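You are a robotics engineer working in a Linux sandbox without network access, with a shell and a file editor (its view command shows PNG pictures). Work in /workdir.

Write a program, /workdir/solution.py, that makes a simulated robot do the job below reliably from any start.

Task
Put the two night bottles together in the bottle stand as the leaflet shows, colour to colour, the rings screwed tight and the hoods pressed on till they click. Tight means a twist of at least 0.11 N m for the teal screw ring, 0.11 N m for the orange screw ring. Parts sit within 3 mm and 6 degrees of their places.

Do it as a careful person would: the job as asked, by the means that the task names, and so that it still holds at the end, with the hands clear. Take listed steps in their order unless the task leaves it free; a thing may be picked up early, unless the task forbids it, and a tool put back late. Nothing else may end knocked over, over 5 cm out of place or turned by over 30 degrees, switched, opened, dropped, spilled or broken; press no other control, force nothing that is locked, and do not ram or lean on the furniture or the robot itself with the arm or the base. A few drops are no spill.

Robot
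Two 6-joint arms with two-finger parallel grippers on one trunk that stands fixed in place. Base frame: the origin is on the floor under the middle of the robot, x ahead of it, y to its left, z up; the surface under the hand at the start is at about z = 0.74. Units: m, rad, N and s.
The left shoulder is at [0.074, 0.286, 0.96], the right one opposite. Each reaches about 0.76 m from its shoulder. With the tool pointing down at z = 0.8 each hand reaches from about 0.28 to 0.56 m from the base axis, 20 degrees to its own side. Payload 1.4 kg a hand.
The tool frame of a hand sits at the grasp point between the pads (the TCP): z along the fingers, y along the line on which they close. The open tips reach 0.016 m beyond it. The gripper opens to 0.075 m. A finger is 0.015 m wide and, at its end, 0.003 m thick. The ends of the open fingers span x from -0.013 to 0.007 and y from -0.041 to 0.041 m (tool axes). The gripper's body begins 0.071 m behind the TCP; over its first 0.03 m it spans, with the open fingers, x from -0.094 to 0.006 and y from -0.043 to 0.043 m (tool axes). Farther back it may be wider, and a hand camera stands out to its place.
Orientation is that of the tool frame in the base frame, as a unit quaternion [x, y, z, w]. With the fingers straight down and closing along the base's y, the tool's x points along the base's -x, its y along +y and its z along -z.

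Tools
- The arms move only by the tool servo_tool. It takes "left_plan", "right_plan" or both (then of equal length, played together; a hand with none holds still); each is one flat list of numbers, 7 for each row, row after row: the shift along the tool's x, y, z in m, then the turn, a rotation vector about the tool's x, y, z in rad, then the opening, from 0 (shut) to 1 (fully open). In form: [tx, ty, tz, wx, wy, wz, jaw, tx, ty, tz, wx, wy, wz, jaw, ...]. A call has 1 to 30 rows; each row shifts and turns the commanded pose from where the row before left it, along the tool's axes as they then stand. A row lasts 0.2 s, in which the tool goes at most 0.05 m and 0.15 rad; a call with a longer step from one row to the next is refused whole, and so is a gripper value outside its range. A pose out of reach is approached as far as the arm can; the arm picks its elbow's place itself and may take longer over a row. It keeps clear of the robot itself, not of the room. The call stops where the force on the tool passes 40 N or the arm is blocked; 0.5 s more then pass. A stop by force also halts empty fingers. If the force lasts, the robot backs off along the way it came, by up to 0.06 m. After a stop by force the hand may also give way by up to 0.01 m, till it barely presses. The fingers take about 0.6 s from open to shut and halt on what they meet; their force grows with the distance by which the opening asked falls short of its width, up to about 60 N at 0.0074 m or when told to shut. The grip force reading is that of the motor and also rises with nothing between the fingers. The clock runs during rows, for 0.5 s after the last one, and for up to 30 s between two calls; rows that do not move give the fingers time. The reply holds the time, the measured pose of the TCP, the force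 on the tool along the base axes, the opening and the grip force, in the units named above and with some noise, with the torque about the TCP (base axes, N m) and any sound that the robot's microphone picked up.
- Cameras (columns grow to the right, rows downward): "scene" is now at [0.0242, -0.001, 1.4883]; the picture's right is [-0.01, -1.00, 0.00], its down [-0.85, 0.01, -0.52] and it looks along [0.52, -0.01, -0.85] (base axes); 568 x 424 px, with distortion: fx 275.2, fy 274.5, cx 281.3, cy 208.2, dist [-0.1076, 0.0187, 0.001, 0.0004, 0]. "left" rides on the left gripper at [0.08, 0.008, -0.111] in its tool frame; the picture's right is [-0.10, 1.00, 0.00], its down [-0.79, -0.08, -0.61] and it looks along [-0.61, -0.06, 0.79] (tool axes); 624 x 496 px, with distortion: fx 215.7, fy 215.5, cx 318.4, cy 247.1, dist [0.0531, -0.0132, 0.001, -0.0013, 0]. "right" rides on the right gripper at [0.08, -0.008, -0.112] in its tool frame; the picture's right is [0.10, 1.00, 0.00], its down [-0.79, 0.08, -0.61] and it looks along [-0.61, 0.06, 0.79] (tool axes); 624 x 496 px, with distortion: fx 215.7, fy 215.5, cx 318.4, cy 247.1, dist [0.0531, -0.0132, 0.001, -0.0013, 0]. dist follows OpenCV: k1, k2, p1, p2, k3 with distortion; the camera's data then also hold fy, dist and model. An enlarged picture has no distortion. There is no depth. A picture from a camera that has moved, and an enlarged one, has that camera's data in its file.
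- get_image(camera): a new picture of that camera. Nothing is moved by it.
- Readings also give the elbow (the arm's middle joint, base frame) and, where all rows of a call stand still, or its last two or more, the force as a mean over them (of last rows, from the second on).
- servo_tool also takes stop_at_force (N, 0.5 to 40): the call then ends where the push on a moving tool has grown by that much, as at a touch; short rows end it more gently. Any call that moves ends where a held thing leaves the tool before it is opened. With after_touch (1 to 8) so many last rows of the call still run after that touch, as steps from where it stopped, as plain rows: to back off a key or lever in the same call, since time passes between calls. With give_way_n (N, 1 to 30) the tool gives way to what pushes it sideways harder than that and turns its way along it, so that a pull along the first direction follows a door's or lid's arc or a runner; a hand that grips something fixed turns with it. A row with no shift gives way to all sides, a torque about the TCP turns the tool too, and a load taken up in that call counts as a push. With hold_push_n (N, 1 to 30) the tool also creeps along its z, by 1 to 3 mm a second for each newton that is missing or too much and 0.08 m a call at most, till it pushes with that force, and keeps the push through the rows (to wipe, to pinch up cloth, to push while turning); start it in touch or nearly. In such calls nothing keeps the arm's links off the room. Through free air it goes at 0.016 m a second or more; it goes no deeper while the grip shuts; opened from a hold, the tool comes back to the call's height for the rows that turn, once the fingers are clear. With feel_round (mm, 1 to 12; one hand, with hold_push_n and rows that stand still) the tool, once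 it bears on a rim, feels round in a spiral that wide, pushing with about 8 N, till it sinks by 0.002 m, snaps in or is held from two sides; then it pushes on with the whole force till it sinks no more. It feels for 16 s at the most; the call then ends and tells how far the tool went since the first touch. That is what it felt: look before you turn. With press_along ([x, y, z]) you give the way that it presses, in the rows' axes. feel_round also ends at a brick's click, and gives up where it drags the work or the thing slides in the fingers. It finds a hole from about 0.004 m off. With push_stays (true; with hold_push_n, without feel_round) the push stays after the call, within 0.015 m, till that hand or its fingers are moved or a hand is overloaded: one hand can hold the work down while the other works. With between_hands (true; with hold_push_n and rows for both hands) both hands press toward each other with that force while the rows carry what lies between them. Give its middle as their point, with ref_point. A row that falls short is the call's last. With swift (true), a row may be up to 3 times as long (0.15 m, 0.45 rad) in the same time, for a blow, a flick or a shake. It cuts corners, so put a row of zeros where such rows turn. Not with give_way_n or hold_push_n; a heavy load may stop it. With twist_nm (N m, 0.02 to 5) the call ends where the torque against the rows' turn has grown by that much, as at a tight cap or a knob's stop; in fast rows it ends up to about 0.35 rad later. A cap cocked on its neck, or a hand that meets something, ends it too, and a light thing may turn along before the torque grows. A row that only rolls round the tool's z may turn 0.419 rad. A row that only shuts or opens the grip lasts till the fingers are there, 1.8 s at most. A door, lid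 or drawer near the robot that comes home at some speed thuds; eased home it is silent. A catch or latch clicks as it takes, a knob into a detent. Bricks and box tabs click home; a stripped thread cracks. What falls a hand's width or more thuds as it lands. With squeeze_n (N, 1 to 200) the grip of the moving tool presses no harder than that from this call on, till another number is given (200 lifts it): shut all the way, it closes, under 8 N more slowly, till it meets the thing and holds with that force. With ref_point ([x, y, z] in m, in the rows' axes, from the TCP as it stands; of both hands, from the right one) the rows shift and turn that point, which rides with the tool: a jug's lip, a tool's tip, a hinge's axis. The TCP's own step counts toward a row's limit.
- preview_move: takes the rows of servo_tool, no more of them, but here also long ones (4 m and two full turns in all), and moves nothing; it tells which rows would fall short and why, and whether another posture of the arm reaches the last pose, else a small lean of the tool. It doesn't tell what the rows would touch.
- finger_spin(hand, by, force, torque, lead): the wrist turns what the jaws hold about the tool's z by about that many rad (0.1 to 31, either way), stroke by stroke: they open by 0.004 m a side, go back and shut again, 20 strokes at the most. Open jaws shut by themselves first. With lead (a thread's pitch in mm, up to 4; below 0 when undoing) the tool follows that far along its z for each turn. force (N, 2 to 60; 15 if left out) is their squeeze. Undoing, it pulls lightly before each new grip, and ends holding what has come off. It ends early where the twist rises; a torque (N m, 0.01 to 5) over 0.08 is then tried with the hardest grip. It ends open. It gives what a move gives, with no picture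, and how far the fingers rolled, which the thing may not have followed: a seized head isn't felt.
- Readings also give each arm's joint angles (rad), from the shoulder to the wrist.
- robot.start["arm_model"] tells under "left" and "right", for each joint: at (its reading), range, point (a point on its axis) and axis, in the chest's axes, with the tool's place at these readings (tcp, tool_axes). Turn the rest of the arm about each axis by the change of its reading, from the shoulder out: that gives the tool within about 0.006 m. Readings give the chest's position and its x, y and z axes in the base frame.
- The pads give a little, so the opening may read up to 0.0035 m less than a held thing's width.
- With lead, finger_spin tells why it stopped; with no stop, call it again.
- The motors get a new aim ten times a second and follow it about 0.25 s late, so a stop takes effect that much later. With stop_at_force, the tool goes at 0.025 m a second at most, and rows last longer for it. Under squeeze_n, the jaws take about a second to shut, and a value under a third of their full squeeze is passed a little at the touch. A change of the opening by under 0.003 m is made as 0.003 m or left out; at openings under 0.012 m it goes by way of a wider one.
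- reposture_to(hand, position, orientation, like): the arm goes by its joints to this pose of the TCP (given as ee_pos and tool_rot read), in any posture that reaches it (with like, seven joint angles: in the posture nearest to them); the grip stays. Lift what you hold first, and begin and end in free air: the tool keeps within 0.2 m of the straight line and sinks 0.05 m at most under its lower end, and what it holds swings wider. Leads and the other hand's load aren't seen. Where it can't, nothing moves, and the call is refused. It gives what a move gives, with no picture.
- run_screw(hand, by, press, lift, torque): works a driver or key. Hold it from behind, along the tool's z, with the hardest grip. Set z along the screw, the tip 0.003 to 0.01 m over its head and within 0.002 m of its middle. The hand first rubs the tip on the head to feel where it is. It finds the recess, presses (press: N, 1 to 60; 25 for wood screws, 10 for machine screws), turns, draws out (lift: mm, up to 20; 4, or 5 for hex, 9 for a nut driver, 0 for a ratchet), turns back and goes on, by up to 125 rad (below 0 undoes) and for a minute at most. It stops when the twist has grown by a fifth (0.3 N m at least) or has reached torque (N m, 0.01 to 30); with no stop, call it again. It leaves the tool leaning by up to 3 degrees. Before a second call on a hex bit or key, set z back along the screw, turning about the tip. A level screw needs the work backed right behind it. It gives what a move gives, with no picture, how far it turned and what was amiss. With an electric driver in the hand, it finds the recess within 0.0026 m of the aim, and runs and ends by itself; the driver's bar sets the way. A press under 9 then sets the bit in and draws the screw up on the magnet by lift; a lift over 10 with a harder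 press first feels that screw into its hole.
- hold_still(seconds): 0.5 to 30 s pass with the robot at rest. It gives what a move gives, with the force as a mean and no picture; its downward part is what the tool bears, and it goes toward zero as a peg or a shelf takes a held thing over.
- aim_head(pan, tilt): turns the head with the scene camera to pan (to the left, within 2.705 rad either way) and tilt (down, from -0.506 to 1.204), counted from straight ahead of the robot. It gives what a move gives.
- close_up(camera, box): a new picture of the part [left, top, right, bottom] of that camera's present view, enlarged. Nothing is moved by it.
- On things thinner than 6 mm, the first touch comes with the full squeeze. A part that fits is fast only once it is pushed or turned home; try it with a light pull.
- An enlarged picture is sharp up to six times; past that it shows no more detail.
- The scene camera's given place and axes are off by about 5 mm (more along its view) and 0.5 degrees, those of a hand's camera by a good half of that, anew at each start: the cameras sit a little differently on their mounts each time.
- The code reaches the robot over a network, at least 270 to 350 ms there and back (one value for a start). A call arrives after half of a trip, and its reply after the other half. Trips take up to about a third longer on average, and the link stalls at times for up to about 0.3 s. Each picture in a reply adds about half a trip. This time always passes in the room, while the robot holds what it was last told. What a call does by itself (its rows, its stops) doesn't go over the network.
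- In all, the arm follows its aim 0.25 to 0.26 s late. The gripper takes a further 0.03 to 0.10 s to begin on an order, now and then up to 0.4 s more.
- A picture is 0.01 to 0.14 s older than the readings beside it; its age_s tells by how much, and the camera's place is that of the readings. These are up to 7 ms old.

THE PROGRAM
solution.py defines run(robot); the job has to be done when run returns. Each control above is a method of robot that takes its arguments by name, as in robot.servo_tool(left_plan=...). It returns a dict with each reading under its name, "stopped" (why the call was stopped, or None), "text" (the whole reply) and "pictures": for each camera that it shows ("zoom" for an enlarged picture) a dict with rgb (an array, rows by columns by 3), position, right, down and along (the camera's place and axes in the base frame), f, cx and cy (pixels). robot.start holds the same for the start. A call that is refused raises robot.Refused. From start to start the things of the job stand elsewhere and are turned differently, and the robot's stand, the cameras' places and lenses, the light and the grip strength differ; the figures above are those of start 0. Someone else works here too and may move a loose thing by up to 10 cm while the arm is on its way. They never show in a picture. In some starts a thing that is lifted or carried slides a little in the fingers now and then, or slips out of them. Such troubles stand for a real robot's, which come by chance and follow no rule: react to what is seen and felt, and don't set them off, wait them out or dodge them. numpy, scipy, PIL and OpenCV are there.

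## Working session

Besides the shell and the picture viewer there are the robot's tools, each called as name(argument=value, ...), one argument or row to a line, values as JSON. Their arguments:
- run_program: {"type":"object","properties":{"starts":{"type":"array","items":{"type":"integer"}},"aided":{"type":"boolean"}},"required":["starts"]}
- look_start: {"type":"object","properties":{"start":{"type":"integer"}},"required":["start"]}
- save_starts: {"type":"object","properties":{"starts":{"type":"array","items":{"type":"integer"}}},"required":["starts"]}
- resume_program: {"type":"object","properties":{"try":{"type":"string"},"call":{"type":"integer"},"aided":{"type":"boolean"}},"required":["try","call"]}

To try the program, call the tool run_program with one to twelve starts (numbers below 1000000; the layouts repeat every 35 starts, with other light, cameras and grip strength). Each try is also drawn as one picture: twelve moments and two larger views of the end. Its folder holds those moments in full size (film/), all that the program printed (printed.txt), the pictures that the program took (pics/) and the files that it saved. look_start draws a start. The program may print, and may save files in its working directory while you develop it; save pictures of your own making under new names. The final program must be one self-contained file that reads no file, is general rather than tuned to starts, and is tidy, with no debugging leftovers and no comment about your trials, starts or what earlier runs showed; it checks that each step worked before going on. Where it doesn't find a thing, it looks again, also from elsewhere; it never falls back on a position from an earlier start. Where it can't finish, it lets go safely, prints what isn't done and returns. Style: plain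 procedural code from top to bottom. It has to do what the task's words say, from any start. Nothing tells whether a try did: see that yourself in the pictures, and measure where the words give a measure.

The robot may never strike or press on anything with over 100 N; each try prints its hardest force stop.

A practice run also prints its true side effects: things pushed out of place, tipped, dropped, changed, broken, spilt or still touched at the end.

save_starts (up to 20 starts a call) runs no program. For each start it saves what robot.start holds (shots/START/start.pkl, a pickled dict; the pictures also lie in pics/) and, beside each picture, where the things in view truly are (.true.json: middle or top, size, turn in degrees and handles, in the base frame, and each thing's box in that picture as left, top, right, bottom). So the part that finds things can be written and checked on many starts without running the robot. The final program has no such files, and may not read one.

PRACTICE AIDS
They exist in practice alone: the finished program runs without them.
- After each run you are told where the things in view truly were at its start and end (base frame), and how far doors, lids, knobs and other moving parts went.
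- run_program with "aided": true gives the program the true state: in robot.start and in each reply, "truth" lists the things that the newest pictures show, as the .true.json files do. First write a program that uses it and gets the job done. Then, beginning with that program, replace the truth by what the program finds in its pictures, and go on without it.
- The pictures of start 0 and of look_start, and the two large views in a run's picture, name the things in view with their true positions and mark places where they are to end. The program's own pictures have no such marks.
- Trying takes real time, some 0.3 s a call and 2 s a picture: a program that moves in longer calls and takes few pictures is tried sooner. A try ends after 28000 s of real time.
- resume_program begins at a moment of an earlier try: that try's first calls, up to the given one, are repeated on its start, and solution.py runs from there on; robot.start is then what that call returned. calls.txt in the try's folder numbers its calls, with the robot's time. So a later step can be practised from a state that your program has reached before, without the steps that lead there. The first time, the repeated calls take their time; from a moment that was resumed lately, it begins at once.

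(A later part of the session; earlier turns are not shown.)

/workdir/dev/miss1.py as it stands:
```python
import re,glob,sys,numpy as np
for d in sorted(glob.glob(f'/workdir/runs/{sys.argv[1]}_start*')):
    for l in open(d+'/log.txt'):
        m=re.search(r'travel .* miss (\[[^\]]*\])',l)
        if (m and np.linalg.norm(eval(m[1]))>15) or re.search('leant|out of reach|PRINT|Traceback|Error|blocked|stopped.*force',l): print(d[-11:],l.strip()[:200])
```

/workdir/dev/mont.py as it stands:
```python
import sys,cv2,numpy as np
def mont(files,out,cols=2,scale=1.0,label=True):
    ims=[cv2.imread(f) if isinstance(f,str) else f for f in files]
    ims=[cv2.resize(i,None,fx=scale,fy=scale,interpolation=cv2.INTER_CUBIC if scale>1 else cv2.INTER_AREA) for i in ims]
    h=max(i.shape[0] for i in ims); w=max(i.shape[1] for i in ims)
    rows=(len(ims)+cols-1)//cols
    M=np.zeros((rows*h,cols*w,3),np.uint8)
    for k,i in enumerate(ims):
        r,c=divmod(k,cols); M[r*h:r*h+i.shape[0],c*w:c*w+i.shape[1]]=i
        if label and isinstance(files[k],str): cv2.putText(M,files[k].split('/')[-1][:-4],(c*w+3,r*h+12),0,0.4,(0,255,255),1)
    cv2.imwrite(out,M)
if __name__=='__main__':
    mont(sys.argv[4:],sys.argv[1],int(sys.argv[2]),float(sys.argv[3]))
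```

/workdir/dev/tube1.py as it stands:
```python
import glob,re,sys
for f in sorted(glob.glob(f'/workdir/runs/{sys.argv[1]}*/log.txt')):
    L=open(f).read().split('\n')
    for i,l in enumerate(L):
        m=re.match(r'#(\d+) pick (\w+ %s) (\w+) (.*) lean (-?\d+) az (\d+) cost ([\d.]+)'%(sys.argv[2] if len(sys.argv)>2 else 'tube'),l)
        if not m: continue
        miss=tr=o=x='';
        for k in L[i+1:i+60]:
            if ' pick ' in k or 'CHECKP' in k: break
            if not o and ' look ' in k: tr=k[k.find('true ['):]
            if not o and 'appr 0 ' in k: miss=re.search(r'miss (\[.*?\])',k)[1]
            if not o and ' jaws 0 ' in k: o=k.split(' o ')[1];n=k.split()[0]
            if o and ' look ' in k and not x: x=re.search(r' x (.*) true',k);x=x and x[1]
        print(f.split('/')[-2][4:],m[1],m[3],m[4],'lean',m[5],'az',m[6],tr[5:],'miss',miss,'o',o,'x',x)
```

run_program(
  starts=[10,14,21,8,31,32,81,86,77,73,88,97],
  aided=true,
)

```text
start 10: the program ran to its end; ended at 1475 s after 686 calls; force stops 0; side effects: none; picture: runs/032_start10/film.png
truly, at the start (base frame, m): bottle stand middle [0.329, 0.048, 0.758], turned 174.0 degrees; teal wide bottle middle [0.518, 0.193, 0.79], turned 55.0 degrees; vent tube middle [0.386, -0.124, 0.779], turned 174.0 degrees; wide teat middle [0.612, 0.348, 0.759], turned 131.0 degrees; orange wide bottle middle [0.569, -0.112, 0.79], turned -149.0 degrees; vent tube middle [0.626, -0.202, 0.779], turned 175.0 degrees; wide teat middle [0.712, -0.2, 0.759], turned -147.0 degrees; teal screw ring middle [0.301, 0.201, 0.748], turned 6.0 degrees; teal bottle hood middle [0.524, 0.276, 0.767], turned 176.0 degrees; orange screw ring middle [0.469, -0.205, 0.748], turned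 165.0 degrees; orange bottle hood middle [0.45, -0.304, 0.767], turned 176.0 degrees; tube holder middle [0.57, 0.05, 0.777], turned -90.0 degrees
truly, at the end (base frame, m): bottle stand middle [0.329, 0.048, 0.758], turned 174.0 degrees; teal wide bottle middle [0.384, 0.037, 0.802], turned 12.0 degrees; vent tube middle [0.274, 0.048, 0.825], turned -170.0 degrees; wide teat middle [0.274, 0.047, 0.873], turned 56.0 degrees; orange wide bottle middle [0.274, 0.049, 0.802], turned -106.0 degrees; vent tube middle [0.383, 0.037, 0.825], turned -158.0 degrees; teal screw ring middle [0.384, 0.037, 0.852], turned -76.0 degrees; teal bottle hood middle [0.384, 0.037, 0.874], turned 136.0 degrees; orange screw ring middle [0.274, 0.049, 0.852], turned 109.0 degrees; orange bottle hood middle [0.274, 0.049, 0.874], turned -122.0 degrees
#686 Both bottles are put together.

start 14: the program ran to its end; ended at 1464 s after 672 calls; force stops 0; side effects: none; picture: runs/032_start14/film.png
truly, at the start (base frame, m): bottle stand middle [0.34, 0.022, 0.758], turned -37.0 degrees; teal wide bottle middle [0.575, 0.1, 0.79], turned 119.0 degrees; vent tube middle [0.332, 0.255, 0.779], turned 127.0 degrees; wide teat middle [0.51, 0.237, 0.759], turned -111.0 degrees; orange wide bottle middle [0.512, -0.208, 0.79], turned 40.0 degrees; vent tube middle [0.5, -0.393, 0.779], turned 81.0 degrees; wide teat middle [0.394, -0.222, 0.759], turned -95.0 degrees; teal screw ring middle [0.338, 0.222, 0.748], turned -115.0 degrees; teal bottle hood middle [0.637, 0.24, 0.767], turned -114.0 degrees; orange screw ring middle [0.711, -0.335, 0.748], turned -27.0 degrees; orange bottle hood middle [0.603, -0.249, 0.767], turned -85.0 degrees
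truly, at the end (base frame, m): bottle stand middle [0.34, 0.023, 0.758], turned -37.0 degrees; teal wide bottle middle [0.3, 0.06, 0.802], turned 50.0 degrees; vent tube middle [0.301, 0.059, 0.825], turned 80.0 degrees; orange wide bottle middle [0.39, -0.005, 0.802], turned -126.0 degrees; vent tube middle [0.39, -0.005, 0.825], turned 107.0 degrees; wide teat middle [0.39, -0.006, 0.873], turned 161.0 degrees; teal screw ring middle [0.3, 0.06, 0.852], turned 117.0 degrees; teal bottle hood middle [0.3, 0.06, 0.874], turned -174.0 degrees; orange screw ring middle [0.39, -0.005, 0.852], turned -94.0 degrees; orange bottle hood middle [0.39, -0.005, 0.874], turned -44.0 degrees
#428 the right hand stopped in row 7 (right hand): the arm was blocked; the commanded pose is now the measured one
#432 the right hand stopped in row 27 (right hand): the arm was blocked; the commanded pose is now the measured one
#672 Both bottles are put together.

start 21: the program ran to its end; ended at 1414 s after 666 calls; force stops 0; side effects: none; picture: runs/032_start21/film.png
truly, at the start (base frame, m): bottle stand middle [0.304, -0.018, 0.758], turned -90.0 degrees; teal wide bottle middle [0.349, 0.162, 0.79], turned -172.0 degrees; vent tube middle [0.389, 0.35, 0.779], turned -153.0 degrees; wide teat middle [0.519, 0.239, 0.759], turned 66.0 degrees; orange wide bottle middle [0.501, -0.153, 0.79], turned -65.0 degrees; vent tube middle [0.567, 0.144, 0.779], turned 112.0 degrees; wide teat middle [0.539, -0.026, 0.759], turned 178.0 degrees; teal screw ring middle [0.446, 0.437, 0.748], turned -98.0 degrees; teal bottle hood middle [0.605, 0.27, 0.767], turned 156.0 degrees; orange screw ring middle [0.311, -0.245, 0.748], turned -14.0 degrees; orange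 bottle hood middle [0.611, -0.298, 0.767], turned 0.0 degrees; tube holder middle [0.521, 0.112, 0.777], turned -81.0 degrees
truly, at the end (base frame, m): bottle stand middle [0.304, -0.018, 0.758], turned -90.0 degrees; teal wide bottle middle [0.311, 0.037, 0.802], turned 155.0 degrees; vent tube middle [0.311, 0.038, 0.825], turned 129.0 degrees; orange wide bottle middle [0.309, -0.074, 0.802], turned -170.0 degrees; vent tube middle [0.31, -0.074, 0.825], turned 59.0 degrees; wide teat middle [0.31, -0.074, 0.873], turned -168.0 degrees; teal screw ring middle [0.311, 0.037, 0.852], turned 88.0 degrees; teal bottle hood middle [0.311, 0.037, 0.874], turned 105.0 degrees; orange screw ring middle [0.309, -0.074, 0.852], turned -119.0 degrees; orange bottle hood middle [0.309, -0.074, 0.874], turned 60.0 degrees
#666 Both bottles are put together.

start 8: the program ran to its end; ended at 1373 s after 650 calls; force stops 0; side effects: none; picture: runs/032_start8/film.png
truly, at the start (base frame, m): bottle stand middle [0.386, -0.058, 0.758], turned 68.0 degrees; teal wide bottle middle [0.547, 0.116, 0.79], turned 60.0 degrees; vent tube middle [0.451, 0.212, 0.779], turned -146.0 degrees; wide teat middle [0.533, 0.405, 0.759], turned 95.0 degrees; orange wide bottle middle [0.638, -0.264, 0.79], turned 96.0 degrees; vent tube middle [0.533, -0.042, 0.779], turned -116.0 degrees; wide teat middle [0.4, -0.374, 0.759], turned -103.0 degrees; teal screw ring middle [0.352, 0.173, 0.748], turned 26.0 degrees; teal bottle hood middle [0.546, 0.247, 0.767], turned -144.0 degrees; orange screw ring middle [0.331, -0.266, 0.748], turned 143.0 degrees; orange bottle hood middle [0.449, -0.231, 0.767], turned -89.0 degrees; tube holder middle [0.575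, -0.006, 0.777], turned -94.0 degrees
truly, at the end (base frame, m): bottle stand middle [0.387, -0.057, 0.758], turned 67.0 degrees; teal wide bottle middle [0.359, -0.107, 0.802], turned 1.0 degrees; vent tube middle [0.404, -0.003, 0.825], turned 161.0 degrees; wide teat middle [0.404, -0.002, 0.873], turned 21.0 degrees; orange wide bottle middle [0.403, -0.003, 0.802], turned 116.0 degrees; vent tube middle [0.359, -0.107, 0.825], turned -136.0 degrees; teal screw ring middle [0.359, -0.107, 0.852], turned -111.0 degrees; teal bottle hood middle [0.359, -0.107, 0.874], turned 175.0 degrees; orange screw ring middle [0.403, -0.003, 0.852], turned -37.0 degrees; orange bottle hood middle [0.403, -0.003, 0.874], turned -59.0 degrees
#650 Both bottles are put together.

start 31: the program ran to its end; ended at 1411 s after 657 calls; force stops 0; side effects: none; picture: runs/032_start31/film.png
truly, at the start (base frame, m): bottle stand middle [0.454, 0.1, 0.758], turned -90.0 degrees; teal wide bottle middle [0.588, 0.229, 0.79], turned 117.0 degrees; vent tube middle [0.347, -0.016, 0.779], turned 121.0 degrees; wide teat middle [0.446, 0.421, 0.759], turned -28.0 degrees; orange wide bottle middle [0.619, -0.039, 0.79], turned 84.0 degrees; vent tube middle [0.491, -0.083, 0.779], turned 68.0 degrees; wide teat middle [0.353, -0.108, 0.759], turned 164.0 degrees; teal screw ring middle [0.542, 0.325, 0.748], turned -145.0 degrees; teal bottle hood middle [0.266, 0.292, 0.767], turned -144.0 degrees; orange screw ring middle [0.375, -0.193, 0.748], turned 1.0 degrees; orange bottle hood middle [0.551, -0.175, 0.767], turned 21.0 degrees; tube holder middle [0.57, 0.1, 0.777], turned -90.0 degrees
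truly, at the end (base frame, m): bottle stand middle [0.454, 0.1, 0.758], turned -90.0 degrees; teal wide bottle middle [0.459, 0.155, 0.802], turned 88.0 degrees; vent tube middle [0.459, 0.155, 0.825], turned 115.0 degrees; orange wide bottle middle [0.461, 0.045, 0.802], turned 69.0 degrees; vent tube middle [0.462, 0.044, 0.825], turned 68.0 degrees; wide teat middle [0.462, 0.045, 0.873], turned 18.0 degrees; teal screw ring middle [0.459, 0.155, 0.852], turned 84.0 degrees; teal bottle hood middle [0.459, 0.155, 0.874], turned 16.0 degrees; orange screw ring middle [0.461, 0.045, 0.852], turned -83.0 degrees; orange bottle hood middle [0.461, 0.045, 0.874], turned 51.0 degrees
#13 no longer in the same place: teal bottle
#657 Both bottles are put together.

start 32: the program ran to its end; ended at 1361 s after 656 calls; force stops 0; side effects: none; picture: runs/032_start32/film.png
truly, at the start (base frame, m): bottle stand middle [0.454, 0.15, 0.758], turned -90.0 degrees; teal wide bottle middle [0.567, 0.359, 0.79], turned -176.0 degrees; vent tube middle [0.419, 0.447, 0.779], turned 166.0 degrees; wide teat middle [0.43, 0.297, 0.759], turned -174.0 degrees; orange wide bottle middle [0.325, 0.035, 0.79], turned -40.0 degrees; vent tube middle [0.362, 0.162, 0.779], turned -18.0 degrees; wide teat middle [0.528, -0.035, 0.759], turned 41.0 degrees; teal screw ring middle [0.353, 0.327, 0.748], turned -169.0 degrees; teal bottle hood middle [0.542, 0.486, 0.767], turned 84.0 degrees; orange screw ring middle [0.48, -0.256, 0.748], turned 54.0 degrees; orange bottle hood middle [0.322, -0.12, 0.767], turned 138.0 degrees; tube holder middle [0.57, 0.15, 0.777], turned -90.0 degrees
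truly, at the end (base frame, m): bottle stand middle [0.454, 0.15, 0.758], turned -90.0 degrees; teal wide bottle middle [0.46, 0.207, 0.802], turned 143.0 degrees; vent tube middle [0.462, 0.095, 0.825], turned 105.0 degrees; orange wide bottle middle [0.461, 0.095, 0.802], turned -135.0 degrees; vent tube middle [0.459, 0.206, 0.825], turned -37.0 degrees; wide teat middle [0.462, 0.095, 0.873], turned 33.0 degrees; teal screw ring middle [0.46, 0.207, 0.852], turned -18.0 degrees; teal bottle hood middle [0.46, 0.207, 0.874], turned 54.0 degrees; orange screw ring middle [0.461, 0.095, 0.852], turned -21.0 degrees; orange bottle hood middle [0.461, 0.095, 0.874], turned 168.0 degrees
#656 Both bottles are put together.

start 81: the program ran to its end; ended at 1522 s after 702 calls; force stops 0; side effects: none; picture: runs/032_start81/film.png
truly, at the start (base frame, m): bottle stand middle [0.39, 0.107, 0.758], turned 9.0 degrees; teal wide bottle middle [0.388, 0.384, 0.79], turned -164.0 degrees; vent tube middle [0.616, 0.033, 0.759], turned -100.0 degrees; wide teat middle [0.441, -0.111, 0.759], turned 10.0 degrees; orange wide bottle middle [0.593, -0.118, 0.79], turned -90.0 degrees; vent tube middle [0.628, 0.135, 0.779], turned 180.0 degrees; wide teat middle [0.553, -0.241, 0.759], turned -82.0 degrees; teal screw ring middle [0.619, 0.29, 0.748], turned 40.0 degrees; teal bottle hood middle [0.518, 0.429, 0.767], turned 111.0 degrees; orange screw ring middle [0.343, -0.13, 0.748], turned -71.0 degrees; orange bottle hood middle [0.586, -0.323, 0.767], turned 70.0 degrees; tube holder middle [0.577, 0.041, 0.777], turned -94.0 degrees
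truly, at the end (base frame, m): bottle stand middle [0.391, 0.107, 0.758], turned 9.0 degrees; teal wide bottle middle [0.335, 0.106, 0.802], turned 137.0 degrees; vent tube middle [0.335, 0.105, 0.825], turned -134.0 degrees; wide teat middle [0.443, 0.122, 0.873], turned 10.0 degrees; orange wide bottle middle [0.444, 0.122, 0.802], turned -76.0 degrees; vent tube middle [0.444, 0.122, 0.825], turned 152.0 degrees; teal screw ring middle [0.335, 0.106, 0.852], turned -101.0 degrees; teal bottle hood middle [0.335, 0.106, 0.874], turned 61.0 degrees; orange screw ring middle [0.444, 0.122, 0.852], turned -149.0 degrees; orange bottle hood middle [0.444, 0.122, 0.874], turned 120.0 degrees
#702 Both bottles are put together.

start 86: the program ran to its end; ended at 1597 s after 768 calls; force stops 0; side effects: none; picture: runs/032_start86/film.png
truly, at the start (base frame, m): bottle stand middle [0.489, -0.048, 0.758], turned -12.0 degrees; teal wide bottle middle [0.691, 0.105, 0.79], turned -114.0 degrees; vent tube middle [0.572, 0.208, 0.779], turned 162.0 degrees; wide teat middle [0.52, 0.087, 0.759], turned -5.0 degrees; orange wide bottle middle [0.619, -0.219, 0.79], turned 60.0 degrees; vent tube middle [0.564, -0.337, 0.779], turned 18.0 degrees; wide teat middle [0.496, -0.227, 0.759], turned 167.0 degrees; teal screw ring middle [0.41, 0.085, 0.748], turned -71.0 degrees; teal bottle hood middle [0.631, 0.331, 0.767], turned -34.0 degrees; orange screw ring middle [0.561, -0.329, 0.748], turned -21.0 degrees; orange bottle hood middle [0.394, -0.245, 0.767], turned -63.0 degrees
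truly, at the end (base frame, m): bottle stand middle [0.489, -0.048, 0.758], turned -12.0 degrees; teal wide bottle middle [0.435, -0.031, 0.802], turned -170.0 degrees; vent tube middle [0.436, -0.031, 0.825], turned 105.0 degrees; orange wide bottle middle [0.543, -0.054, 0.802], turned 50.0 degrees; vent tube middle [0.542, -0.054, 0.825], turned 21.0 degrees; wide teat middle [0.543, -0.054, 0.873], turned 152.0 degrees; teal screw ring middle [0.435, -0.031, 0.852], turned 164.0 degrees; teal bottle hood middle [0.435, -0.031, 0.874], turned -74.0 degrees; orange screw ring middle [0.543, -0.054, 0.852], turned -101.0 degrees; orange bottle hood middle [0.543, -0.054, 0.874], turned -43.0 degrees
#768 Both bottles are put together.

start 77: the program ran to its end; ended at 1708 s after 823 calls; force stops 0; side effects: none; picture: runs/032_start77/film.png
truly, at the start (base frame, m): bottle stand middle [0.415, 0.144, 0.758], turned -104.0 degrees; teal wide bottle middle [0.476, 0.39, 0.79], turned 1.0 degrees; vent tube middle [0.636, 0.17, 0.759], turned -87.0 degrees; wide teat middle [0.589, 0.321, 0.759], turned 22.0 degrees; orange wide bottle middle [0.428, -0.202, 0.79], turned 10.0 degrees; vent tube middle [0.603, 0.057, 0.779], turned 68.0 degrees; wide teat middle [0.475, -0.03, 0.759], turned 105.0 degrees; teal screw ring middle [0.344, 0.364, 0.748], turned 103.0 degrees; teal bottle hood middle [0.495, 0.478, 0.767], turned 43.0 degrees; orange screw ring middle [0.614, -0.059, 0.748], turned 124.0 degrees; orange bottle hood middle [0.39, -0.109, 0.767], turned -38.0 degrees; tube holder middle [0.594, 0.176, 0.777], turned -103.0 degrees
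truly, at the end (base frame, m): bottle stand middle [0.415, 0.145, 0.758], turned -104.0 degrees; teal wide bottle middle [0.434, 0.199, 0.802], turned -34.0 degrees; vent tube middle [0.408, 0.089, 0.825], turned -177.0 degrees; wide teat middle [0.408, 0.088, 0.873], turned -22.0 degrees; orange wide bottle middle [0.407, 0.09, 0.802], turned 27.0 degrees; vent tube middle [0.434, 0.198, 0.825], turned 73.0 degrees; teal screw ring middle [0.434, 0.198, 0.852], turned -23.0 degrees; teal bottle hood middle [0.434, 0.198, 0.874], turned 23.0 degrees; orange screw ring middle [0.407, 0.09, 0.852], turned 39.0 degrees; orange bottle hood middle [0.407, 0.09, 0.874], turned -17.0 degrees
#71 no longer in the same place: orange bottle
#200 the orange tube is not where it should be
#215 the fingers meet something over the orange tube
#231 the left hand is held up
#246 the fingers meet something over the orange tube
#282 the right hand meets something on its way down
#823 Both bottles are put together.

start 73: the program ran to its end; ended at 1358 s after 643 calls; force stops 0; side effects: none; picture: runs/032_start73/film.png
truly, at the start (base frame, m): bottle stand middle [0.38, -0.068, 0.758], turned 23.0 degrees; teal wide bottle middle [0.509, 0.087, 0.79], turned 64.0 degrees; vent tube middle [0.533, 0.225, 0.779], turned -131.0 degrees; wide teat middle [0.628, 0.099, 0.759], turned -141.0 degrees; orange wide bottle middle [0.631, -0.269, 0.79], turned -49.0 degrees; vent tube middle [0.381, -0.246, 0.779], turned -131.0 degrees; wide teat middle [0.494, -0.274, 0.759], turned -19.0 degrees; teal screw ring middle [0.337, 0.084, 0.748], turned 128.0 degrees; teal bottle hood middle [0.56, 0.341, 0.767], turned 74.0 degrees; orange screw ring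 middle [0.405, -0.205, 0.748], turned 90.0 degrees; orange bottle hood middle [0.579, -0.183, 0.767], turned -178.0 degrees
truly, at the end (base frame, m): bottle stand middle [0.38, -0.068, 0.758], turned 23.0 degrees; teal wide bottle middle [0.326, -0.084, 0.802], turned 28.0 degrees; vent tube middle [0.428, -0.039, 0.825], turned 180.0 degrees; wide teat middle [0.427, -0.039, 0.873], turned -179.0 degrees; orange wide bottle middle [0.428, -0.039, 0.802], turned -18.0 degrees; vent tube middle [0.326, -0.083, 0.825], turned -114.0 degrees; teal screw ring middle [0.326, -0.084, 0.852], turned 12.0 degrees; teal bottle hood middle [0.326, -0.084, 0.874], turned 14.0 degrees; orange screw ring middle [0.428, -0.039, 0.852], turned 1.0 degrees; orange bottle hood middle [0.428, -0.039, 0.874], turned -148.0 degrees
#643 Both bottles are put together.

start 88: the program ran to its end; ended at 1426 s after 660 calls; force stops 0; side effects: none; picture: runs/032_start88/film.png
truly, at the start (base frame, m): bottle stand middle [0.377, 0.006, 0.758], turned -146.0 degrees; teal wide bottle middle [0.595, 0.14, 0.79], turned 55.0 degrees; vent tube middle [0.35, -0.168, 0.779], turned 46.0 degrees; wide teat middle [0.516, 0.175, 0.759], turned 170.0 degrees; orange wide bottle middle [0.566, -0.147, 0.79], turned -116.0 degrees; vent tube middle [0.657, -0.262, 0.779], turned -43.0 degrees; wide teat middle [0.469, -0.312, 0.759], turned 78.0 degrees; teal screw ring middle [0.388, 0.279, 0.748], turned 36.0 degrees; teal bottle hood middle [0.57, 0.285, 0.767], turned -54.0 degrees; orange screw ring middle [0.548, -0.237, 0.748], turned 76.0 degrees; orange bottle hood middle [0.467, -0.17, 0.767], turned -87.0 degrees; tube holder middle [0.57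, 0.0, 0.777], turned -90.0 degrees
truly, at the end (base frame, m): bottle stand middle [0.377, 0.007, 0.758], turned -146.0 degrees; teal wide bottle middle [0.427, 0.033, 0.802], turned 19.0 degrees; vent tube middle [0.335, -0.029, 0.825], turned 45.0 degrees; orange wide bottle middle [0.335, -0.029, 0.802], turned -97.0 degrees; vent tube middle [0.428, 0.032, 0.825], turned -28.0 degrees; wide teat middle [0.335, -0.029, 0.873], turned 106.0 degrees; teal screw ring middle [0.427, 0.033, 0.852], turned 151.0 degrees; teal bottle hood middle [0.427, 0.033, 0.874], turned -89.0 degrees; orange screw ring middle [0.335, -0.029, 0.852], turned 15.0 degrees; orange bottle hood middle [0.335, -0.029, 0.874], turned -67.0 degrees
#660 Both bottles are put together.

start 97: the program ran to its end; ended at 1356 s after 663 calls; force stops 0; side effects: none; picture: runs/032_start97/film.png
truly, at the start (base frame, m): bottle stand middle [0.366, -0.088, 0.758], turned -179.0 degrees; teal wide bottle middle [0.577, 0.12, 0.79], turned -149.0 degrees; vent tube middle [0.431, 0.191, 0.779], turned -177.0 degrees; wide teat middle [0.459, 0.067, 0.759], turned -149.0 degrees; orange wide bottle middle [0.404, -0.224, 0.79], turned -134.0 degrees; vent tube middle [0.518, -0.029, 0.779], turned 105.0 degrees; wide teat middle [0.614, -0.109, 0.759], turned 23.0 degrees; teal screw ring middle [0.449, 0.275, 0.748], turned -72.0 degrees; teal bottle hood middle [0.584, 0.31, 0.767], turned 116.0 degrees; orange screw ring middle [0.608, -0.25, 0.748], turned -107.0 degrees; orange bottle hood middle [0.477, -0.318, 0.767], turned -159.0 degrees; tube holder middle [0.526, -0.102, 0.777], turned -97.0 degrees
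truly, at the end (base frame, m): bottle stand middle [0.366, -0.087, 0.758], turned -179.0 degrees; teal wide bottle middle [0.422, -0.093, 0.802], turned 175.0 degrees; vent tube middle [0.31, -0.093, 0.825], turned 140.0 degrees; wide teat middle [0.311, -0.093, 0.873], turned 179.0 degrees; orange wide bottle middle [0.31, -0.094, 0.802], turned -98.0 degrees; vent tube middle [0.421, -0.093, 0.825], turned 51.0 degrees; teal screw ring middle [0.422, -0.093, 0.852], turned 152.0 degrees; teal bottle hood middle [0.422, -0.093, 0.874], turned 76.0 degrees; orange screw ring middle [0.31, -0.094, 0.852], turned 179.0 degrees; orange bottle hood middle [0.31, -0.094, 0.874], turned -119.0 degrees
#663 Both bottles are put together.
```

```bash
cd /workdir; python3 dev/miss1.py 032 | grep -v "Both bottles"; grep -h "inspected" runs/032*/log.txt | cut -c1-160; grep -c "watch False" runs/032*/log.txt; python3 dev/tube1.py 032
```

```text
032_start14 #428   TEXT stops so far: 1 stopped in row 7 (right hand): the arm was blocked; the commanded pose is now the measured one
032_start14 #428 PRINT the right hand stopped in row 7 (right hand): the arm was blocked; the commanded pose is now the measured one
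032_start14 #432   TEXT stops so far: 2 stopped in row 27 (right hand): the arm was blocked; the commanded pose is now the measured one
032_start14 #432 PRINT the right hand stopped in row 27 (right hand): the arm was blocked; the commanded pose is now the measured one
032_start31 #13 PRINT no longer in the same place: teal bottle
032_start31 #653   TEXT right hand out of reach, approached as far as the arm can: row 24 (row 24: joint 4 at its end (1 is at the shoulder); short by 0.01 m and 0.017 rad)
032_start77 #71 PRINT no longer in the same place: orange bottle
032_start77 #200 PRINT the orange tube is not where it should be
032_start77 #215 PRINT the fingers meet something over the orange tube
032_start77 #231 PRINT the left hand is held up
032_start77 #246 PRINT the fingers meet something over the orange tube
032_start77 #282 PRINT the right hand meets something on its way down
#685 inspected teal hood tsoc:0.80/1 thoo:0.55/5 true [384, 37, 874] t0 est-true [-5.9, -7.9, 0.2]
#686 inspected orange hood osoc:0.94/3 ohoo:0.72/2 true [274, 49, 874] t0 est-true [-5.0, -7.2, 0.3]
#671 inspected teal hood tsoc:0.95/2 thoo:0.64/3 true [300, 60, 874] t0 est-true [-2.0, 3.7, -0.1]
#672 inspected orange hood osoc:0.84/9 ohoo:0.60/10 true [390, -5, 874] t0 est-true [-3.0, 3.8, 0.7]
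#665 inspected teal hood tsoc:0.91/2 thoo:0.67/6 true [311, 37, 874] t0 est-true [-7.8, -0.5, 0.4]
#666 inspected orange hood osoc:0.88/2 ohoo:0.66/0 true [309, -74, 874] t0 est-true [-7.7, -0.1, 0.7]
#656 inspected teal hood tsoc:0.90/1 thoo:0.56/10 true [459, 155, 874] t0 est-true [-14.1, 5.6, 0.5]
#657 inspected orange hood osoc:0.85/3 ohoo:0.60/12 true [461, 45, 874] t0 est-true [-14.2, 5.6, 0.4]
#655 inspected teal hood tsoc:0.88/2 thoo:0.58/4 true [460, 207, 874] t0 est-true [0.7, 5.8, 0.7]
#656 inspected orange hood osoc:0.86/2 ohoo:0.66/5 true [461, 95, 874] t0 est-true [0.1, 6.8, 0.7]
#642 inspected teal hood tsoc:0.84/2 thoo:0.73/4 true [326, -84, 874] t0 est-true [2.4, 3.5, 0.3]
#643 inspected orange hood osoc:0.82/7 ohoo:0.58/10 true [428, -39, 874] t0 est-true [2.7, 1.7, 0.3]
#822 inspected teal hood tsoc:0.80/3 thoo:0.61/4 true [434, 198, 874] t0 est-true [-4.7, 3.3, 1.0]
#823 inspected orange hood osoc:0.81/2 ohoo:0.58/7 true [407, 90, 874] t0 est-true [-2.9, 2.3, 0.8]
#649 inspected teal hood tsoc:0.90/3 thoo:0.69/3 true [359, -107, 874] t0 est-true [-1.7, 5.1, 0.6]
#650 inspected orange hood osoc:0.82/3 ohoo:0.71/0 true [403, -3, 874] t0 est-true [-2.0, 4.4, 1.0]
#701 inspected teal hood tsoc:0.92/2 thoo:0.66/0 true [335, 106, 874] t0 est-true [-1.5, -2.6, 0.5]
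#702 inspected orange hood osoc:0.83/4 ohoo:0.60/7 true [444, 122, 874] t0 est-true [-1.0, -1.6, 0.6]
#767 inspected teal hood tsoc:0.82/3 thoo:0.56/7 true [435, -31, 874] t0 est-true [-1.5, 2.6, 0.4]
#768 inspected orange hood osoc:0.88/4 ohoo:0.61/10 true [543, -54, 874] t0 est-true [-3.2, 0.9, 0.6]
#659 inspected teal hood tsoc:0.78/2 thoo:0.62/2 true [427, 33, 874] t0 est-true [0.8, 5.9, 0.5]
#660 inspected orange hood osoc:0.89/1 ohoo:0.76/6 true [335, -29, 874] t0 est-true [1.9, 5.0, 0.6]
#662 inspected teal hood tsoc:0.81/1 thoo:0.60/3 true [422, -93, 874] t0 est-true [-0.9, -3.6, 0.4]
#663 inspected orange hood osoc:0.86/3 ohoo:0.68/16 true [310, -94, 874] t0 est-true [0.2, -2.5, 0.1]
runs/032_start10/log.txt:0
runs/032_start14/log.txt:0
runs/032_start21/log.txt:0
runs/032_start31/log.txt:0
runs/032_start32/log.txt:0
runs/032_start73/log.txt:0
runs/032_start77/log.txt:0
runs/032_start8/log.txt:0
runs/032_start81/log.txt:0
runs/032_start86/log.txt:0
runs/032_start88/log.txt:0
runs/032_start97/log.txt:0
start10 110 right tube lean 36 az 10 [626, -202, 779] t0 est-true [-9.2, -6.8, 0.2] miss [0.5, 0.0, 0.9] o 0.0211/12.9 x [49.5, -0.1, 74.2] [-0.1, 0.4]
start10 157 right tube lean 10 az 30 [386, -124, 779] t0 est-true [-6.2, -7.4, -0.1] miss [0.5, 0.3, 1.1] o 0.0214/14.2 x [14.3, 0.4, 86.1] [-0.1, 0.2]
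start14 108 left tube lean 10 az 350 [332, 255, 779] t0 est-true [-4.3, 1.8, 0.1] miss [0.0, -0.3, 0.7] o 0.0211/14.2 x [16.0, -0.6, 86.5] [-0.0, 0.5]
start14 155 right tube lean 20 az 350 [500, -393, 779] t0 est-true [2.8, 11.2, 0.5] miss [0.0, 0.3, 1.6] o 0.0217/12.8 x [30.7, -0.1, 84.2] [-0.1, 0.3]
start21 117 left tube lean 10 az 10 [389, 350, 779] t0 est-true [-5.1, -3.8, 0.2] miss [0.4, 0.0, -0.7] o 0.0208/14.0 x [16.9, -0.4, 88.0] [-0.1, 0.1]
start21 165 left tube lean 28 az 340 [567, 144, 779] t0 est-true [-8.0, -2.8, -0.0] miss [-0.4, 0.5, 0.5] o 0.0212/15.2 x [37.4, -0.2, 77.8] [-0.0, 0.7]
start31 120 left tube lean 10 az 310 [347, -16, 779] t0 est-true [-12.5, 8.0, 0.2] miss [-0.3, -0.9, -0.1] o 0.0212/13.9 x [14.7, -0.4, 86.9] [-0.1, 0.3]
start31 172 right tube lean 28 az 30 [491, -83, 779] t0 est-true [-14.8, 9.3, -0.4] miss [0.3, -0.7, 0.6] o 0.0212/13.8 x [36.8, -0.3, 81.2] [-0.0, 0.5]
start32 109 left tube lean 10 az 340 [362, 162, 779] t0 est-true [3.8, 7.1, -0.1] miss [0.2, 0.1, 1.4] o 0.0216/8.6 x [14.1, 0.3, 85.7] [0.1, -0.1]
start32 156 left tube lean 20 az 20 [419, 447, 779] t0 est-true [3.5, 5.6, 0.2] miss [-0.2, 0.0, 1.2] o 0.0216/9.5 x [30.8, 0.1, 84.5] [-0.0, 0.3]
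start73 117 right tube lean 10 az 10 [381, -246, 779] t0 est-true [1.6, 4.9, -0.0] miss [-0.2, 0.4, -0.6] o 0.0213/15.0 x [15.2, -0.3, 88.6] [-0.1, 0.2]
start73 163 left tube lean 28 az 350 [533, 225, 779] t0 est-true [3.3, -1.4, 0.1] miss [0.4, -0.3, 0.9] o 0.0217/9.1 x [39.9, -0.0, 79.8] [-0.0, 0.5]
start77 132 left tube lean 36 az 330 [603, 57, 779] t0 est-true [-2.9, 3.4, 0.3] miss [-0.3, 0.9, -0.4] o 0.0209/12.9 x [55.8, -0.3, 71.8] [-0.1, 2.6]
start77 180 right tube lean 50 az 120 [657, 181, 759] t67 est-true [-22.8, -3.9, -0.3] miss [1.4, 0.2, 1.8] o  x 
start77 209 left tube lean -15 az 330  miss [-5.6, 1.6, -10.0] o  x 
start77 223 left tube lean -15 az 330  miss  o  x 
start77 239 left tube lean -30 az 330  miss [-5.9, 1.1, -3.7] o  x 
start77 254 right tube lean 68 az 100 [659, 178, 759] t67 est-true [-8.2, 7.2, 0.9] miss [1.4, 1.2, -4.0] o  x 
start77 291 right tube lean 43 az 110 [664, 171, 759] t67 est-true [-4.5, 7.9, -1.9] miss [0.4, -0.4, 0.1] o 0.0216/10.3 x [55.4, 0.2, 69.2] [-0.0, -0.7]
start8 111 right tube lean 28 az 30 [533, -42, 779] t0 est-true [-0.8, 7.4, 0.0] miss [-0.6, -0.5, -0.6] o 0.0212/14.7 x [37.9, 0.1, 80.7] [0.1, 0.4]
start8 159 left tube lean 20 az 350 [451, 212, 779] t0 est-true [-0.9, 2.9, 0.1] miss [1.0, -0.7, 0.6] o 0.0211/12.3 x [30.5, 0.4, 85.4] [0.1, 0.2]
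start81 128 right tube lean 36 az 100 [616, 33, 759] t67 est-true [-0.9, 1.8, -0.0] miss [-0.1, -0.8, -1.2] o 0.0212/10.0 x [41.8, -0.9, 81.9] [-0.2, -7.6]
start81 188 left tube lean 36 az 340 [628, 135, 779] t0 est-true [-2.4, -1.7, 0.2] miss [0.2, 0.6, 1.9] o 0.0212/12.4 x [47.0, 0.1, 73.6] [0.0, 0.3]
start86 117 left tube lean 28 az 350 [572, 208, 779] t0 est-true [1.9, 0.5, 0.3] miss [-0.4, 0.1, -0.1] o 0.0212/13.8 x [43.6, 0.0, 80.4] [0.2, -0.7]
start86 175 right tube lean 36 az 0 [564, -337, 779] t0 est-true [-3.2, 4.0, 0.3] miss [0.4, -0.7, -0.1] o 0.0211/13.6 x [48.8, -0.2, 74.8] [0.0, 0.1]
start88 116 right tube lean 36 az 10 [657, -262, 779] t0 est-true [5.1, 8.5, 0.3] miss [-0.4, 0.0, 0.7] o 0.0212/10.0 x [48.5, 0.0, 72.4] [-0.0, 0.3]
start88 162 right tube lean 10 az 30 [350, -168, 779] t0 est-true [5.9, 7.7, -0.1] miss [0.1, 0.3, -0.6] o 0.0212/12.3 x [15.3, -0.3, 87.6] [0.1, 0.1]
start97 127 right tube lean 28 az 70 [518, -29, 779] t0 est-true [-0.9, -3.6, 0.2] miss [0.1, 0.2, -0.4] o 0.0216/11.1 x [42.5, 0.4, 80.4] [0.0, 0.5]
start97 173 left tube lean 20 az 340 [431, 191, 779] t0 est-true [2.6, -5.6, 0.3] miss [-0.0, 0.1, 0.8] o 0.0216/9.5 x [28.9, -0.1, 84.2] [0.0, 0.5]
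```

```bash
cd /workdir; awk '/CHECKPOINT next orange tube/{f=1} /CHECKPOINT next teal teat/{f=0} f' runs/032_start77/log.txt | cut -c1-230
```

```text
#180 CHECKPOINT next orange tube t 344.9 cpu 24
#180 pick orange tube right tube lean 50 az 120 cost 16.3 open 56.0
#181  travel right [250.0, -500.0, 1000.0] miss [-3.3, 0.0, 2.1] F [2.7, -2.6, 1.4] T [0.02, -0.02, 0.06] o 0.0562/0.1
#182  travel left [250.0, 500.0, 1000.0] miss [0.1, -0.7, 1.5] F [-2.5, -1.8, -1.9] T [0.04, -0.01, 0.09] o 0.0349/0.1
#184  travel right [567.6, 133.8, 892.8] miss [-1.3, 2.6, -0.2] F [-3.4, -2.4, 1.1] T [-0.05, 0.08, -0.1] o 0.0562/0.2
#185  check right tsle:0.58/0 obot:0.64/2 otub:0.79/0 osle:0.79/2 osoc:0.91/0 otea:0.87/0 trin:0.66/0 thoo:0.58/5 missing []
#191   appr 0 True miss [1.4, 0.2, 1.8] rot 0.3 F [-4.8, -4.3, 2.4] T [-0.07, 0.06, 0.09] o 0.0562/0.1
#192  look True orange tube otub:0.85/0 x  [-0.9, 0.5] true [636, 170, 759] t67 est-true [-4.8, 5.2, -0.4]
#194   appr 22.0 True miss [0.3, -0.7, -1.6] rot 0.4 F [-5.7, -6.1, 2.4] T [0.06, -0.05, 0.04] o 0.0562/0.2
#195  look True orange tube otub:0.82/1 x  [-4.7, 0.1] true [642, 173, 759] t67 est-true [-7.8, 4.1, -0.3]
#199   appr 8.0 True miss [-3.6, -2.3, -4.6] rot 1.4 F [-7.9, -8.2, 5.7] T [-0.05, 0.01, 0.06] o 0.0569/3.3
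#200  look False orange tube otub:0.12/10! x  [-4.7, 0.1] true [657, 181, 759] t67 est-true [-22.8, -3.9, -0.3]
#200 PRINT the orange tube is not where it should be
#202 CHECKPOINT next orange tube t 399.8 cpu 25
#204  travel right [250.0, -500.0, 1000.0] miss [-0.1, 0.5, -0.2] F [-0.9, 1.4, -0.8] T [0.07, 0.01, 0.03] o 0.0562/0.1
#208  check scene obot:0.84/4 ttub:0.65/0 tbot:0.80/2 osoc:0.69/0 ttea:0.88/0 tsoc:0.68/0 trin:0.70/0 tsle:0.12/0! osle:0.24/0! orin:0.78/0 otea:0.84/0 thoo:0.59/1 missing ['orange tube']
#208  check scene obot:0.86/1 ttub:0.66/0 ohoo:0.83/1 tbot:0.77/1 osoc:0.67/0 ttea:0.90/0 tsoc:0.68/0 orin:0.76/0 otea:0.84/0 missing ['orange tube']
#208  check scene ohoo:0.84/1 ttea:0.86/0 orin:0.73/0 missing ['orange tube']
#208   found teal sleeve [605.5, 169.7, 777.0] tilt 0 
#208   found orange sleeve [618.7, 234.5, 777.0] tilt 0 
#208   found orange tube [654.1, 184.5, 758.8] tilt 65 true [658, 180, 759] t67 est-true [-3.9, 4.5, -0.2]
#208  search scene missing []
#209  check scene tsle:0.74/10 osle:0.50/2 otea:0.74/0 otub:0.76/1 missing []
#209 pick orange tube left tube lean -15 az 330 cost 16.0 open 56.0
#210  travel left [606.6, 185.5, 878.0] miss [2.5, 1.6, -1.4] F [-2.1, 0.5, 2.0] T [0.02, 0.05, -0.04] o 0.0562/0.1
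#211  check left osle:0.60/5 tsle:0.56/2 otub:0.83/2 orin:0.67/5 missing []
#215   appr 0 False miss [-5.6, 1.6, -10.0] rot 2.0 F [-1.6, 0.6, 7.0] T [-0.06, 0.15, -0.1] o 0.0562/0.1
#215 PRINT the fingers meet something over the orange tube
#217 CHECKPOINT next orange tube t 434.0 cpu 29
#218  travel left [250.0, 500.0, 1000.0] miss [0.9, 0.4, -1.2] F [0.7, 0.3, -1.0] T [0.07, -0.01, 0.06] o 0.0562/0.0
#222  check scene obot:0.88/2 ttub:0.67/0 tbot:0.79/1 osoc:0.69/0 ttea:0.90/0 tsoc:0.67/0 trin:0.71/0 tsle:0.66/1 orin:0.78/0 osle:0.69/2 otea:0.84/0 thoo:0.59/0 otub:0.70/2 missing []
#222  check scene obot:0.89/1 ttub:0.65/0 ohoo:0.82/0 tbot:0.77/1 osoc:0.66/0 ttea:0.88/0 tsoc:0.69/0 tsle:0.75/2 orin:0.74/0 osle:0.66/2 otea:0.86/0 otub:0.74/0 missing []
#222  check scene ohoo:0.83/0 ttea:0.87/0 orin:0.69/0 missing []
#222  search scene missing []
#223  check scene tsle:0.74/14 osle:0.49/0 otea:0.72/0 otub:0.70/4 missing []
#223 pick orange tube left tube lean -15 az 330 cost 15.2 open 56.0
#224  travel left [605.1, 184.8, 880.8] miss [4.3, 0.1, -5.0] F [-0.3, 0.5, 2.3] T [0.04, 0.1, -0.07] o 0.0562/0.1
#225  check left osle:0.61/3 tsle:0.49/3 otub:0.86/2 orin:0.68/2 missing []
#231 PRINT the left hand is held up
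#233 CHECKPOINT next orange tube t 466.3 cpu 30
#234  travel left [250.0, 500.0, 1000.0] miss [3.9, 2.0, -0.5] F [-2.5, -2.5, -2.3] T [-0.01, 0.06, 0.05] o 0.0562/0.1
#238  check scene obot:0.86/1 ttub:0.67/0 tbot:0.82/1 osoc:0.69/0 ttea:0.88/0 tsoc:0.68/0 trin:0.69/0 tsle:0.80/2 orin:0.78/0 osle:0.61/1 otea:0.83/0 otub:0.30/1! thoo:0.61/0 missing []
#238  check scene obot:0.90/1 ttub:0.67/0 ohoo:0.83/0 tbot:0.75/1 osoc:0.65/0 ttea:0.88/0 tsoc:0.69/0 tsle:0.82/5 orin:0.75/0 osle:0.60/1 otea:0.86/0 otub:0.34/4! missing []
#238  check scene ohoo:0.85/0 ttea:0.85/0 orin:0.72/0 missing []
#238  search scene missing []
#239  check scene tsle:0.72/14 osle:0.54/2 otea:0.71/0 otub:0.32/20! missing []
#239 pick orange tube left tube lean -30 az 330 cost 15.2 open 56.0
#240  travel left [608.5, 182.9, 882.3] miss [2.4, 4.5, -3.3] F [-1.8, 0.8, 0.8] T [0.02, 0.09, -0.05] o 0.0562/0.0
#241  check left tsle:0.68/3 osle:0.68/0 otub:0.71/2 orin:0.64/3 missing []
#246   appr 0 False miss [-5.9, 1.1, -3.7] rot 1.6 F [-4.8, 1.2, 8.1] T [0.05, 0.0, 0.02] o 0.0562/0.0
#246 PRINT the fingers meet something over the orange tube
#248 CHECKPOINT next orange tube t 496.7 cpu 31
#249  travel left [250.0, 500.0, 1000.0] miss [-0.2, -1.3, 1.5] F [2.9, 2.6, 1.8] T [0.06, -0.01, 0.04] o 0.0562/0.1
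#253  check scene obot:0.86/1 ttub:0.68/0 tbot:0.80/1 osoc:0.69/0 ttea:0.90/0 tsoc:0.66/0 trin:0.72/0 tsle:0.69/2 orin:0.78/0 osle:0.72/2 otea:0.86/0 otub:0.69/6 thoo:0.60/0 missing []
#253  check scene obot:0.91/1 ttub:0.68/0 ohoo:0.84/0 tbot:0.80/1 osoc:0.65/0 ttea:0.88/0 tsoc:0.69/0 tsle:0.75/3 orin:0.74/0 osle:0.67/3 otea:0.86/0 otub:0.72/4 missing []
#253  check scene ohoo:0.83/0 ttea:0.87/0 orin:0.72/0 missing []
#253  search scene missing []
#254  check scene ttub:0.83/2 tsle:0.46/2 osle:0.57/0 otea:0.71/0 otub:0.75/15 missing []
#254 pick orange tube right tube lean 68 az 100 cost 18.7 open 56.0
#256  travel right [575.7, 164.7, 893.2] miss [0.2, 2.3, 0.6] F [-5.8, -5.7, 0.8] T [-0.05, 0.08, -0.07] o 0.0562/0.0
#257  check right tsle:0.67/1 otub:0.83/5 obot:0.73/5 osle:0.84/8 osoc:0.85/4 tsoc:0.86/1 otea:0.79/1 thoo:0.65/3 missing []
#266   appr 0 True miss [-1.0, -1.2, -0.5] rot 0.7 F [-5.0, -4.2, 2.4] T [0.08, -0.08, -0.03] o 0.0562/0.0
#267  look True orange tube otub:0.86/0 x  [-1.8, 0.4] true [653, 178, 759] t67 est-true [-2.7, 7.2, 0.9]
#269   appr 22.0 True miss [-0.2, -1.8, 0.2] rot 0.3 F [-7.9, -5.7, 3.4] T [0.08, -0.04, -0.06] o 0.0562/0.1
#270  look True orange tube otub:0.84/0 x  [-1.8, 0.2] true [654, 178, 759] t67 est-true [-3.6, 7.3, 0.9]
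#273   appr 8.0 True miss [-0.7, -1.4, -2.0] rot 0.5 F [-8.6, -6.1, 4.1] T [0.03, -0.01, -0.04] o 0.0562/0.0
#274  look True orange tube otub:0.82/0 x  [-2.1, 0.2] true [659, 178, 759] t67 est-true [-8.2, 7.2, 0.9]
#278   appr 0 False miss [-0.2, -2.0, -4.4] rot 0.8 F [-10.3, -6.5, 7.7] T [-0.03, 0.17, 0.07] o 0.0558/0.0
#279   rise F [7.0, 7.0, 0.2] T [-0.03, 0.1, 0.02] o 0.0562/0.6
#282   appr 0 False miss [1.4, 1.2, -4.0] rot 0.3 F [-6.7, -5.2, 8.4] T [-0.15, 0.14, -0.02] o 0.0558/0.0
#282 PRINT the right hand meets something on its way down
#284 CHECKPOINT next orange tube t 565.8 cpu 34
#286  travel right [250.0, -500.0, 1000.0] miss [1.2, -0.2, 0.2] F [-2.1, 2.7, -2.1] T [0.08, 0.02, 0.03] o 0.0562/0.1
#290  check scene obot:0.86/1 ttub:0.67/0 tbot:0.78/1 osoc:0.68/0 ttea:0.86/0 tsoc:0.68/0 trin:0.70/0 tsle:0.23/0! orin:0.78/0 osle:0.36/0! otea:0.86/0 otub:0.31/1! thoo:0.59/0 missing []
#290  check scene obot:0.92/1 ttub:0.68/0 ohoo:0.84/0 tbot:0.77/1 osoc:0.67/0 ttea:0.88/0 tsoc:0.69/0 orin:0.74/0 otea:0.86/0 otub:0.22/0! missing ['orange tube']
#290  check scene ohoo:0.85/0 ttea:0.87/0 orin:0.69/0 missing ['orange tube']
#290   found teal sleeve [636.0, 145.8, 777.0] tilt 0 
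#290   found orange sleeve [613.5, 208.3, 777.0] tilt 0 
#290   found orange tube [659.4, 176.0, 759.2] tilt 66 true [664, 171, 759] t67 est-true [-4.6, 5.0, 0.2]
#290  search scene missing []
#291  check scene osle:0.52/3 tsle:0.61/5 otea:0.72/0 otub:0.79/1 missing []
#291 pick orange tube right tube lean 43 az 110 cost 6.7 open 31.4
#293  travel right [588.3, 142.5, 892.7] miss [-1.8, 4.1, -0.5] F [-1.0, -0.8, 2.0] T [-0.04, 0.06, -0.03] o 0.0313/0.2
#294  check right tsle:0.79/3 obot:0.86/1 osle:0.71/1 otub:0.85/1 osoc:0.90/2 otea:0.88/0 thoo:0.66/4 missing []
#301   appr 0 True miss [0.5, 0.6, -0.0] rot 0.3 F [-5.4, -5.1, 2.8] T [-0.01, 0.1, -0.04] o 0.0313/0.1
#302  look True orange tube otub:0.68/0 x  [2.1, -0.3] true [664, 171, 759] t67 est-true [-4.3, 7.7, -1.6]
#304   appr 22.0 True miss [-0.3, -0.7, -1.2] rot 0.5 F [-6.4, -6.5, 2.6] T [0.07, -0.03, 0.04] o 0.0313/0.0
#305  look True orange tube otub:0.74/0 x  [1.9, -0.4] true [664, 171, 759] t67 est-true [-4.5, 8.0, -1.9]
#308   appr 8.0 True miss [-0.6, 0.9, 0.9] rot 0.3 F [-4.6, -4.5, 2.1] T [0.03, -0.02, 0.0] o 0.0313/0.0
#309  look True orange tube otub:0.76/0 x  [1.8, -0.4] true [664, 171, 759] t67 est-true [-4.5, 7.9, -1.9]
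#312   appr 0 True miss [0.4, -0.4, 0.1] rot 0.2 F [-7.3, -7.8, 3.2] T [0.02, -0.04, 0.04] o 0.0313/0.0
#313   jaws 0 F [-4.6, -4.9, 2.7] T [0.05, -0.09, 0.07] o 0.0216/10.3
#314   rise F [6.9, 6.3, -3.4] T [0.05, -0.05, 0.06] o 0.0216/10.5
#314 seat orange tube cost 1.0
#315  travel right [402.2, 86.9, 956.8] miss [0.8, 1.1, 1.3] F [2.4, 1.7, 1.3] T [-0.03, 0.03, 0.07] o 0.0216/10.6
#316  check right obot:0.74/2 osoc:0.78/1 ttub:0.81/0 tbot:0.69/1 tsoc:0.74/0 tsle:0.66/1 osle:0.74/0 trin:0.73/1 otea:0.90/0 thoo:0.71/3 missing []
#317  travel left [274.7, 312.6, 940.0] miss [3.6, -1.4, -1.1] F [1.9, 1.7, 1.5] T [0.0, 0.09, 0.02] o 0.0749/0.0
#318  check left trin:0.72/1 ttub:1.00/0 tbot:0.88/0 tsoc:0.75/0 obot:0.89/2 otea:0.85/2 osoc:0.79/0 osle:0.81/0 tsle:0.76/0 ohoo:0.57/2 orin:0.71/0 missing []
#318  watch True
#320  look True orange tube osoc:0.91/2 obot:0.73/5 otub:0.97/3 | obot:0.57/1 otub:0.72/2 x [55.4, 0.2, 69.2] [-0.0, -0.7] true [404, 81, 904] t0 est-true [-0.7, 5.4, -1.0]
#323   appr 70.5 True miss [0.1, -0.8, 0.5] rot 0.1 F [0.2, -0.6, 1.8] T [-0.06, 0.04, 0.04] o 0.0216/10.1
#328   appr 20.0 True miss [0.4, 0.7, 0.7] rot 0.3 F [-0.7, -0.6, 1.7] T [-0.05, 0.04, 0.0] o 0.0216/10.3
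#330  look True orange tube osoc:0.92/7 obot:0.66/7 otub:0.91/0 | obot:0.60/0 otub:0.64/0 x [55.1, 0.2, 69.6] [0.0, -0.9] true [406, 85, 846] t0 est-true [-0.3, 5.2, -1.5]
#334   appr 9.0 True miss [-0.5, -0.4, -0.6] rot 0.2 F [-3.0, -3.6, 0.0] T [0.02, 0.06, -0.01] o 0.0216/10.6
#337   appr 0 True miss [-0.4, -0.0, 0.3] rot 0.2 F [-0.4, 0.1, 2.0] T [-0.04, 0.06, -0.03] o 0.0216/10.5
#339  look True orange tube osoc:0.93/3 obot:0.68/4 otub:0.87/1 | osoc:0.89/3 obot:0.51/2 otub:0.36/2! x [55.9, 0.2, 68.3] [0.1, -0.3] true [407, 86, 826] t0 est-true [-0.3, 5.3, -0.7]
#339   unload from [403.4, 87.7, 873.9] F [-0.4, 0.1, 2.0] T [-0.04, 0.06, -0.03] o 0.0216/10.5
#339   unloaded [403.4, 87.7, 873.9] F [-0.4, 0.1, 2.0] T [-0.04, 0.06, -0.03] o 0.0216/10.5
#340   jaws 35.4 F [0.4, 0.5, 2.0] T [-0.02, 0.06, 0.02] o 0.0356/0.0
#341   rise F [0.0, 0.2, -2.4] T [0.09, -0.07, 0.03] o 0.0356/0.1
#343  look True orange tube osoc:0.93/2 obot:0.70/4 otub:0.80/0 | osoc:0.88/3 obot:0.57/0 otub:0.68/1 x [0.3, -0.5, 32.5] [-0.1, -0.3] true [407, 86, 825] t0 est-true [-0.5, 5.7, -0.5]
```

```bash
cd /workdir; head -12 runs/030_start14/calls.txt | cut -c1-250; sed -n 36,42p runs/030_start14/calls.txt | cut -c1-300; cat runs/030_start14/printed.txt; ls runs/030_start14 | grep -v "^o[0-9]\|state_"; ls runs/030_start14/pics | wc -l; df -h /workdir | tail -1; du -sh runs
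```

```text
1 1.4 s aim_head
2 3.6 s servo_tool
3 4.0 s close_up
4 6.4 s servo_tool
5 6.8 s close_up
6 9.2 s servo_tool
7 11.3 s servo_tool
8 11.7 s get_image
9 12.3 s close_up
10 12.8 s close_up
11 13.3 s close_up
12 24.9 s servo_tool
36 71.0 s get_image
37 77.7 s servo_tool
38 78.1 s get_image
39 78.8 s close_up
40 79.3 s close_up
41 82.2 s servo_tool
42 84.5 s servo_tool
#422 the right hand stopped in row 7 (right hand): the arm was blocked; the commanded pose is now the measured one
#670 Both bottles are put together.
calls.txt
film
film.png
log.txt
pics
printed.txt
solution.py
texts.txt
348
/dev/vda        252G  6.7G   75G   9% /
5.0G	runs
```

```bash
cd /workdir; python3 dev/mont.py v/m77.png 3 1.0 runs/032_start77/o185.jpg runs/032_start77/o192.jpg runs/032_start77/o195.jpg runs/032_start77/o200.jpg runs/032_start77/o209.jpg runs/032_start77/o291.jpg
```

```text
(no output)
```

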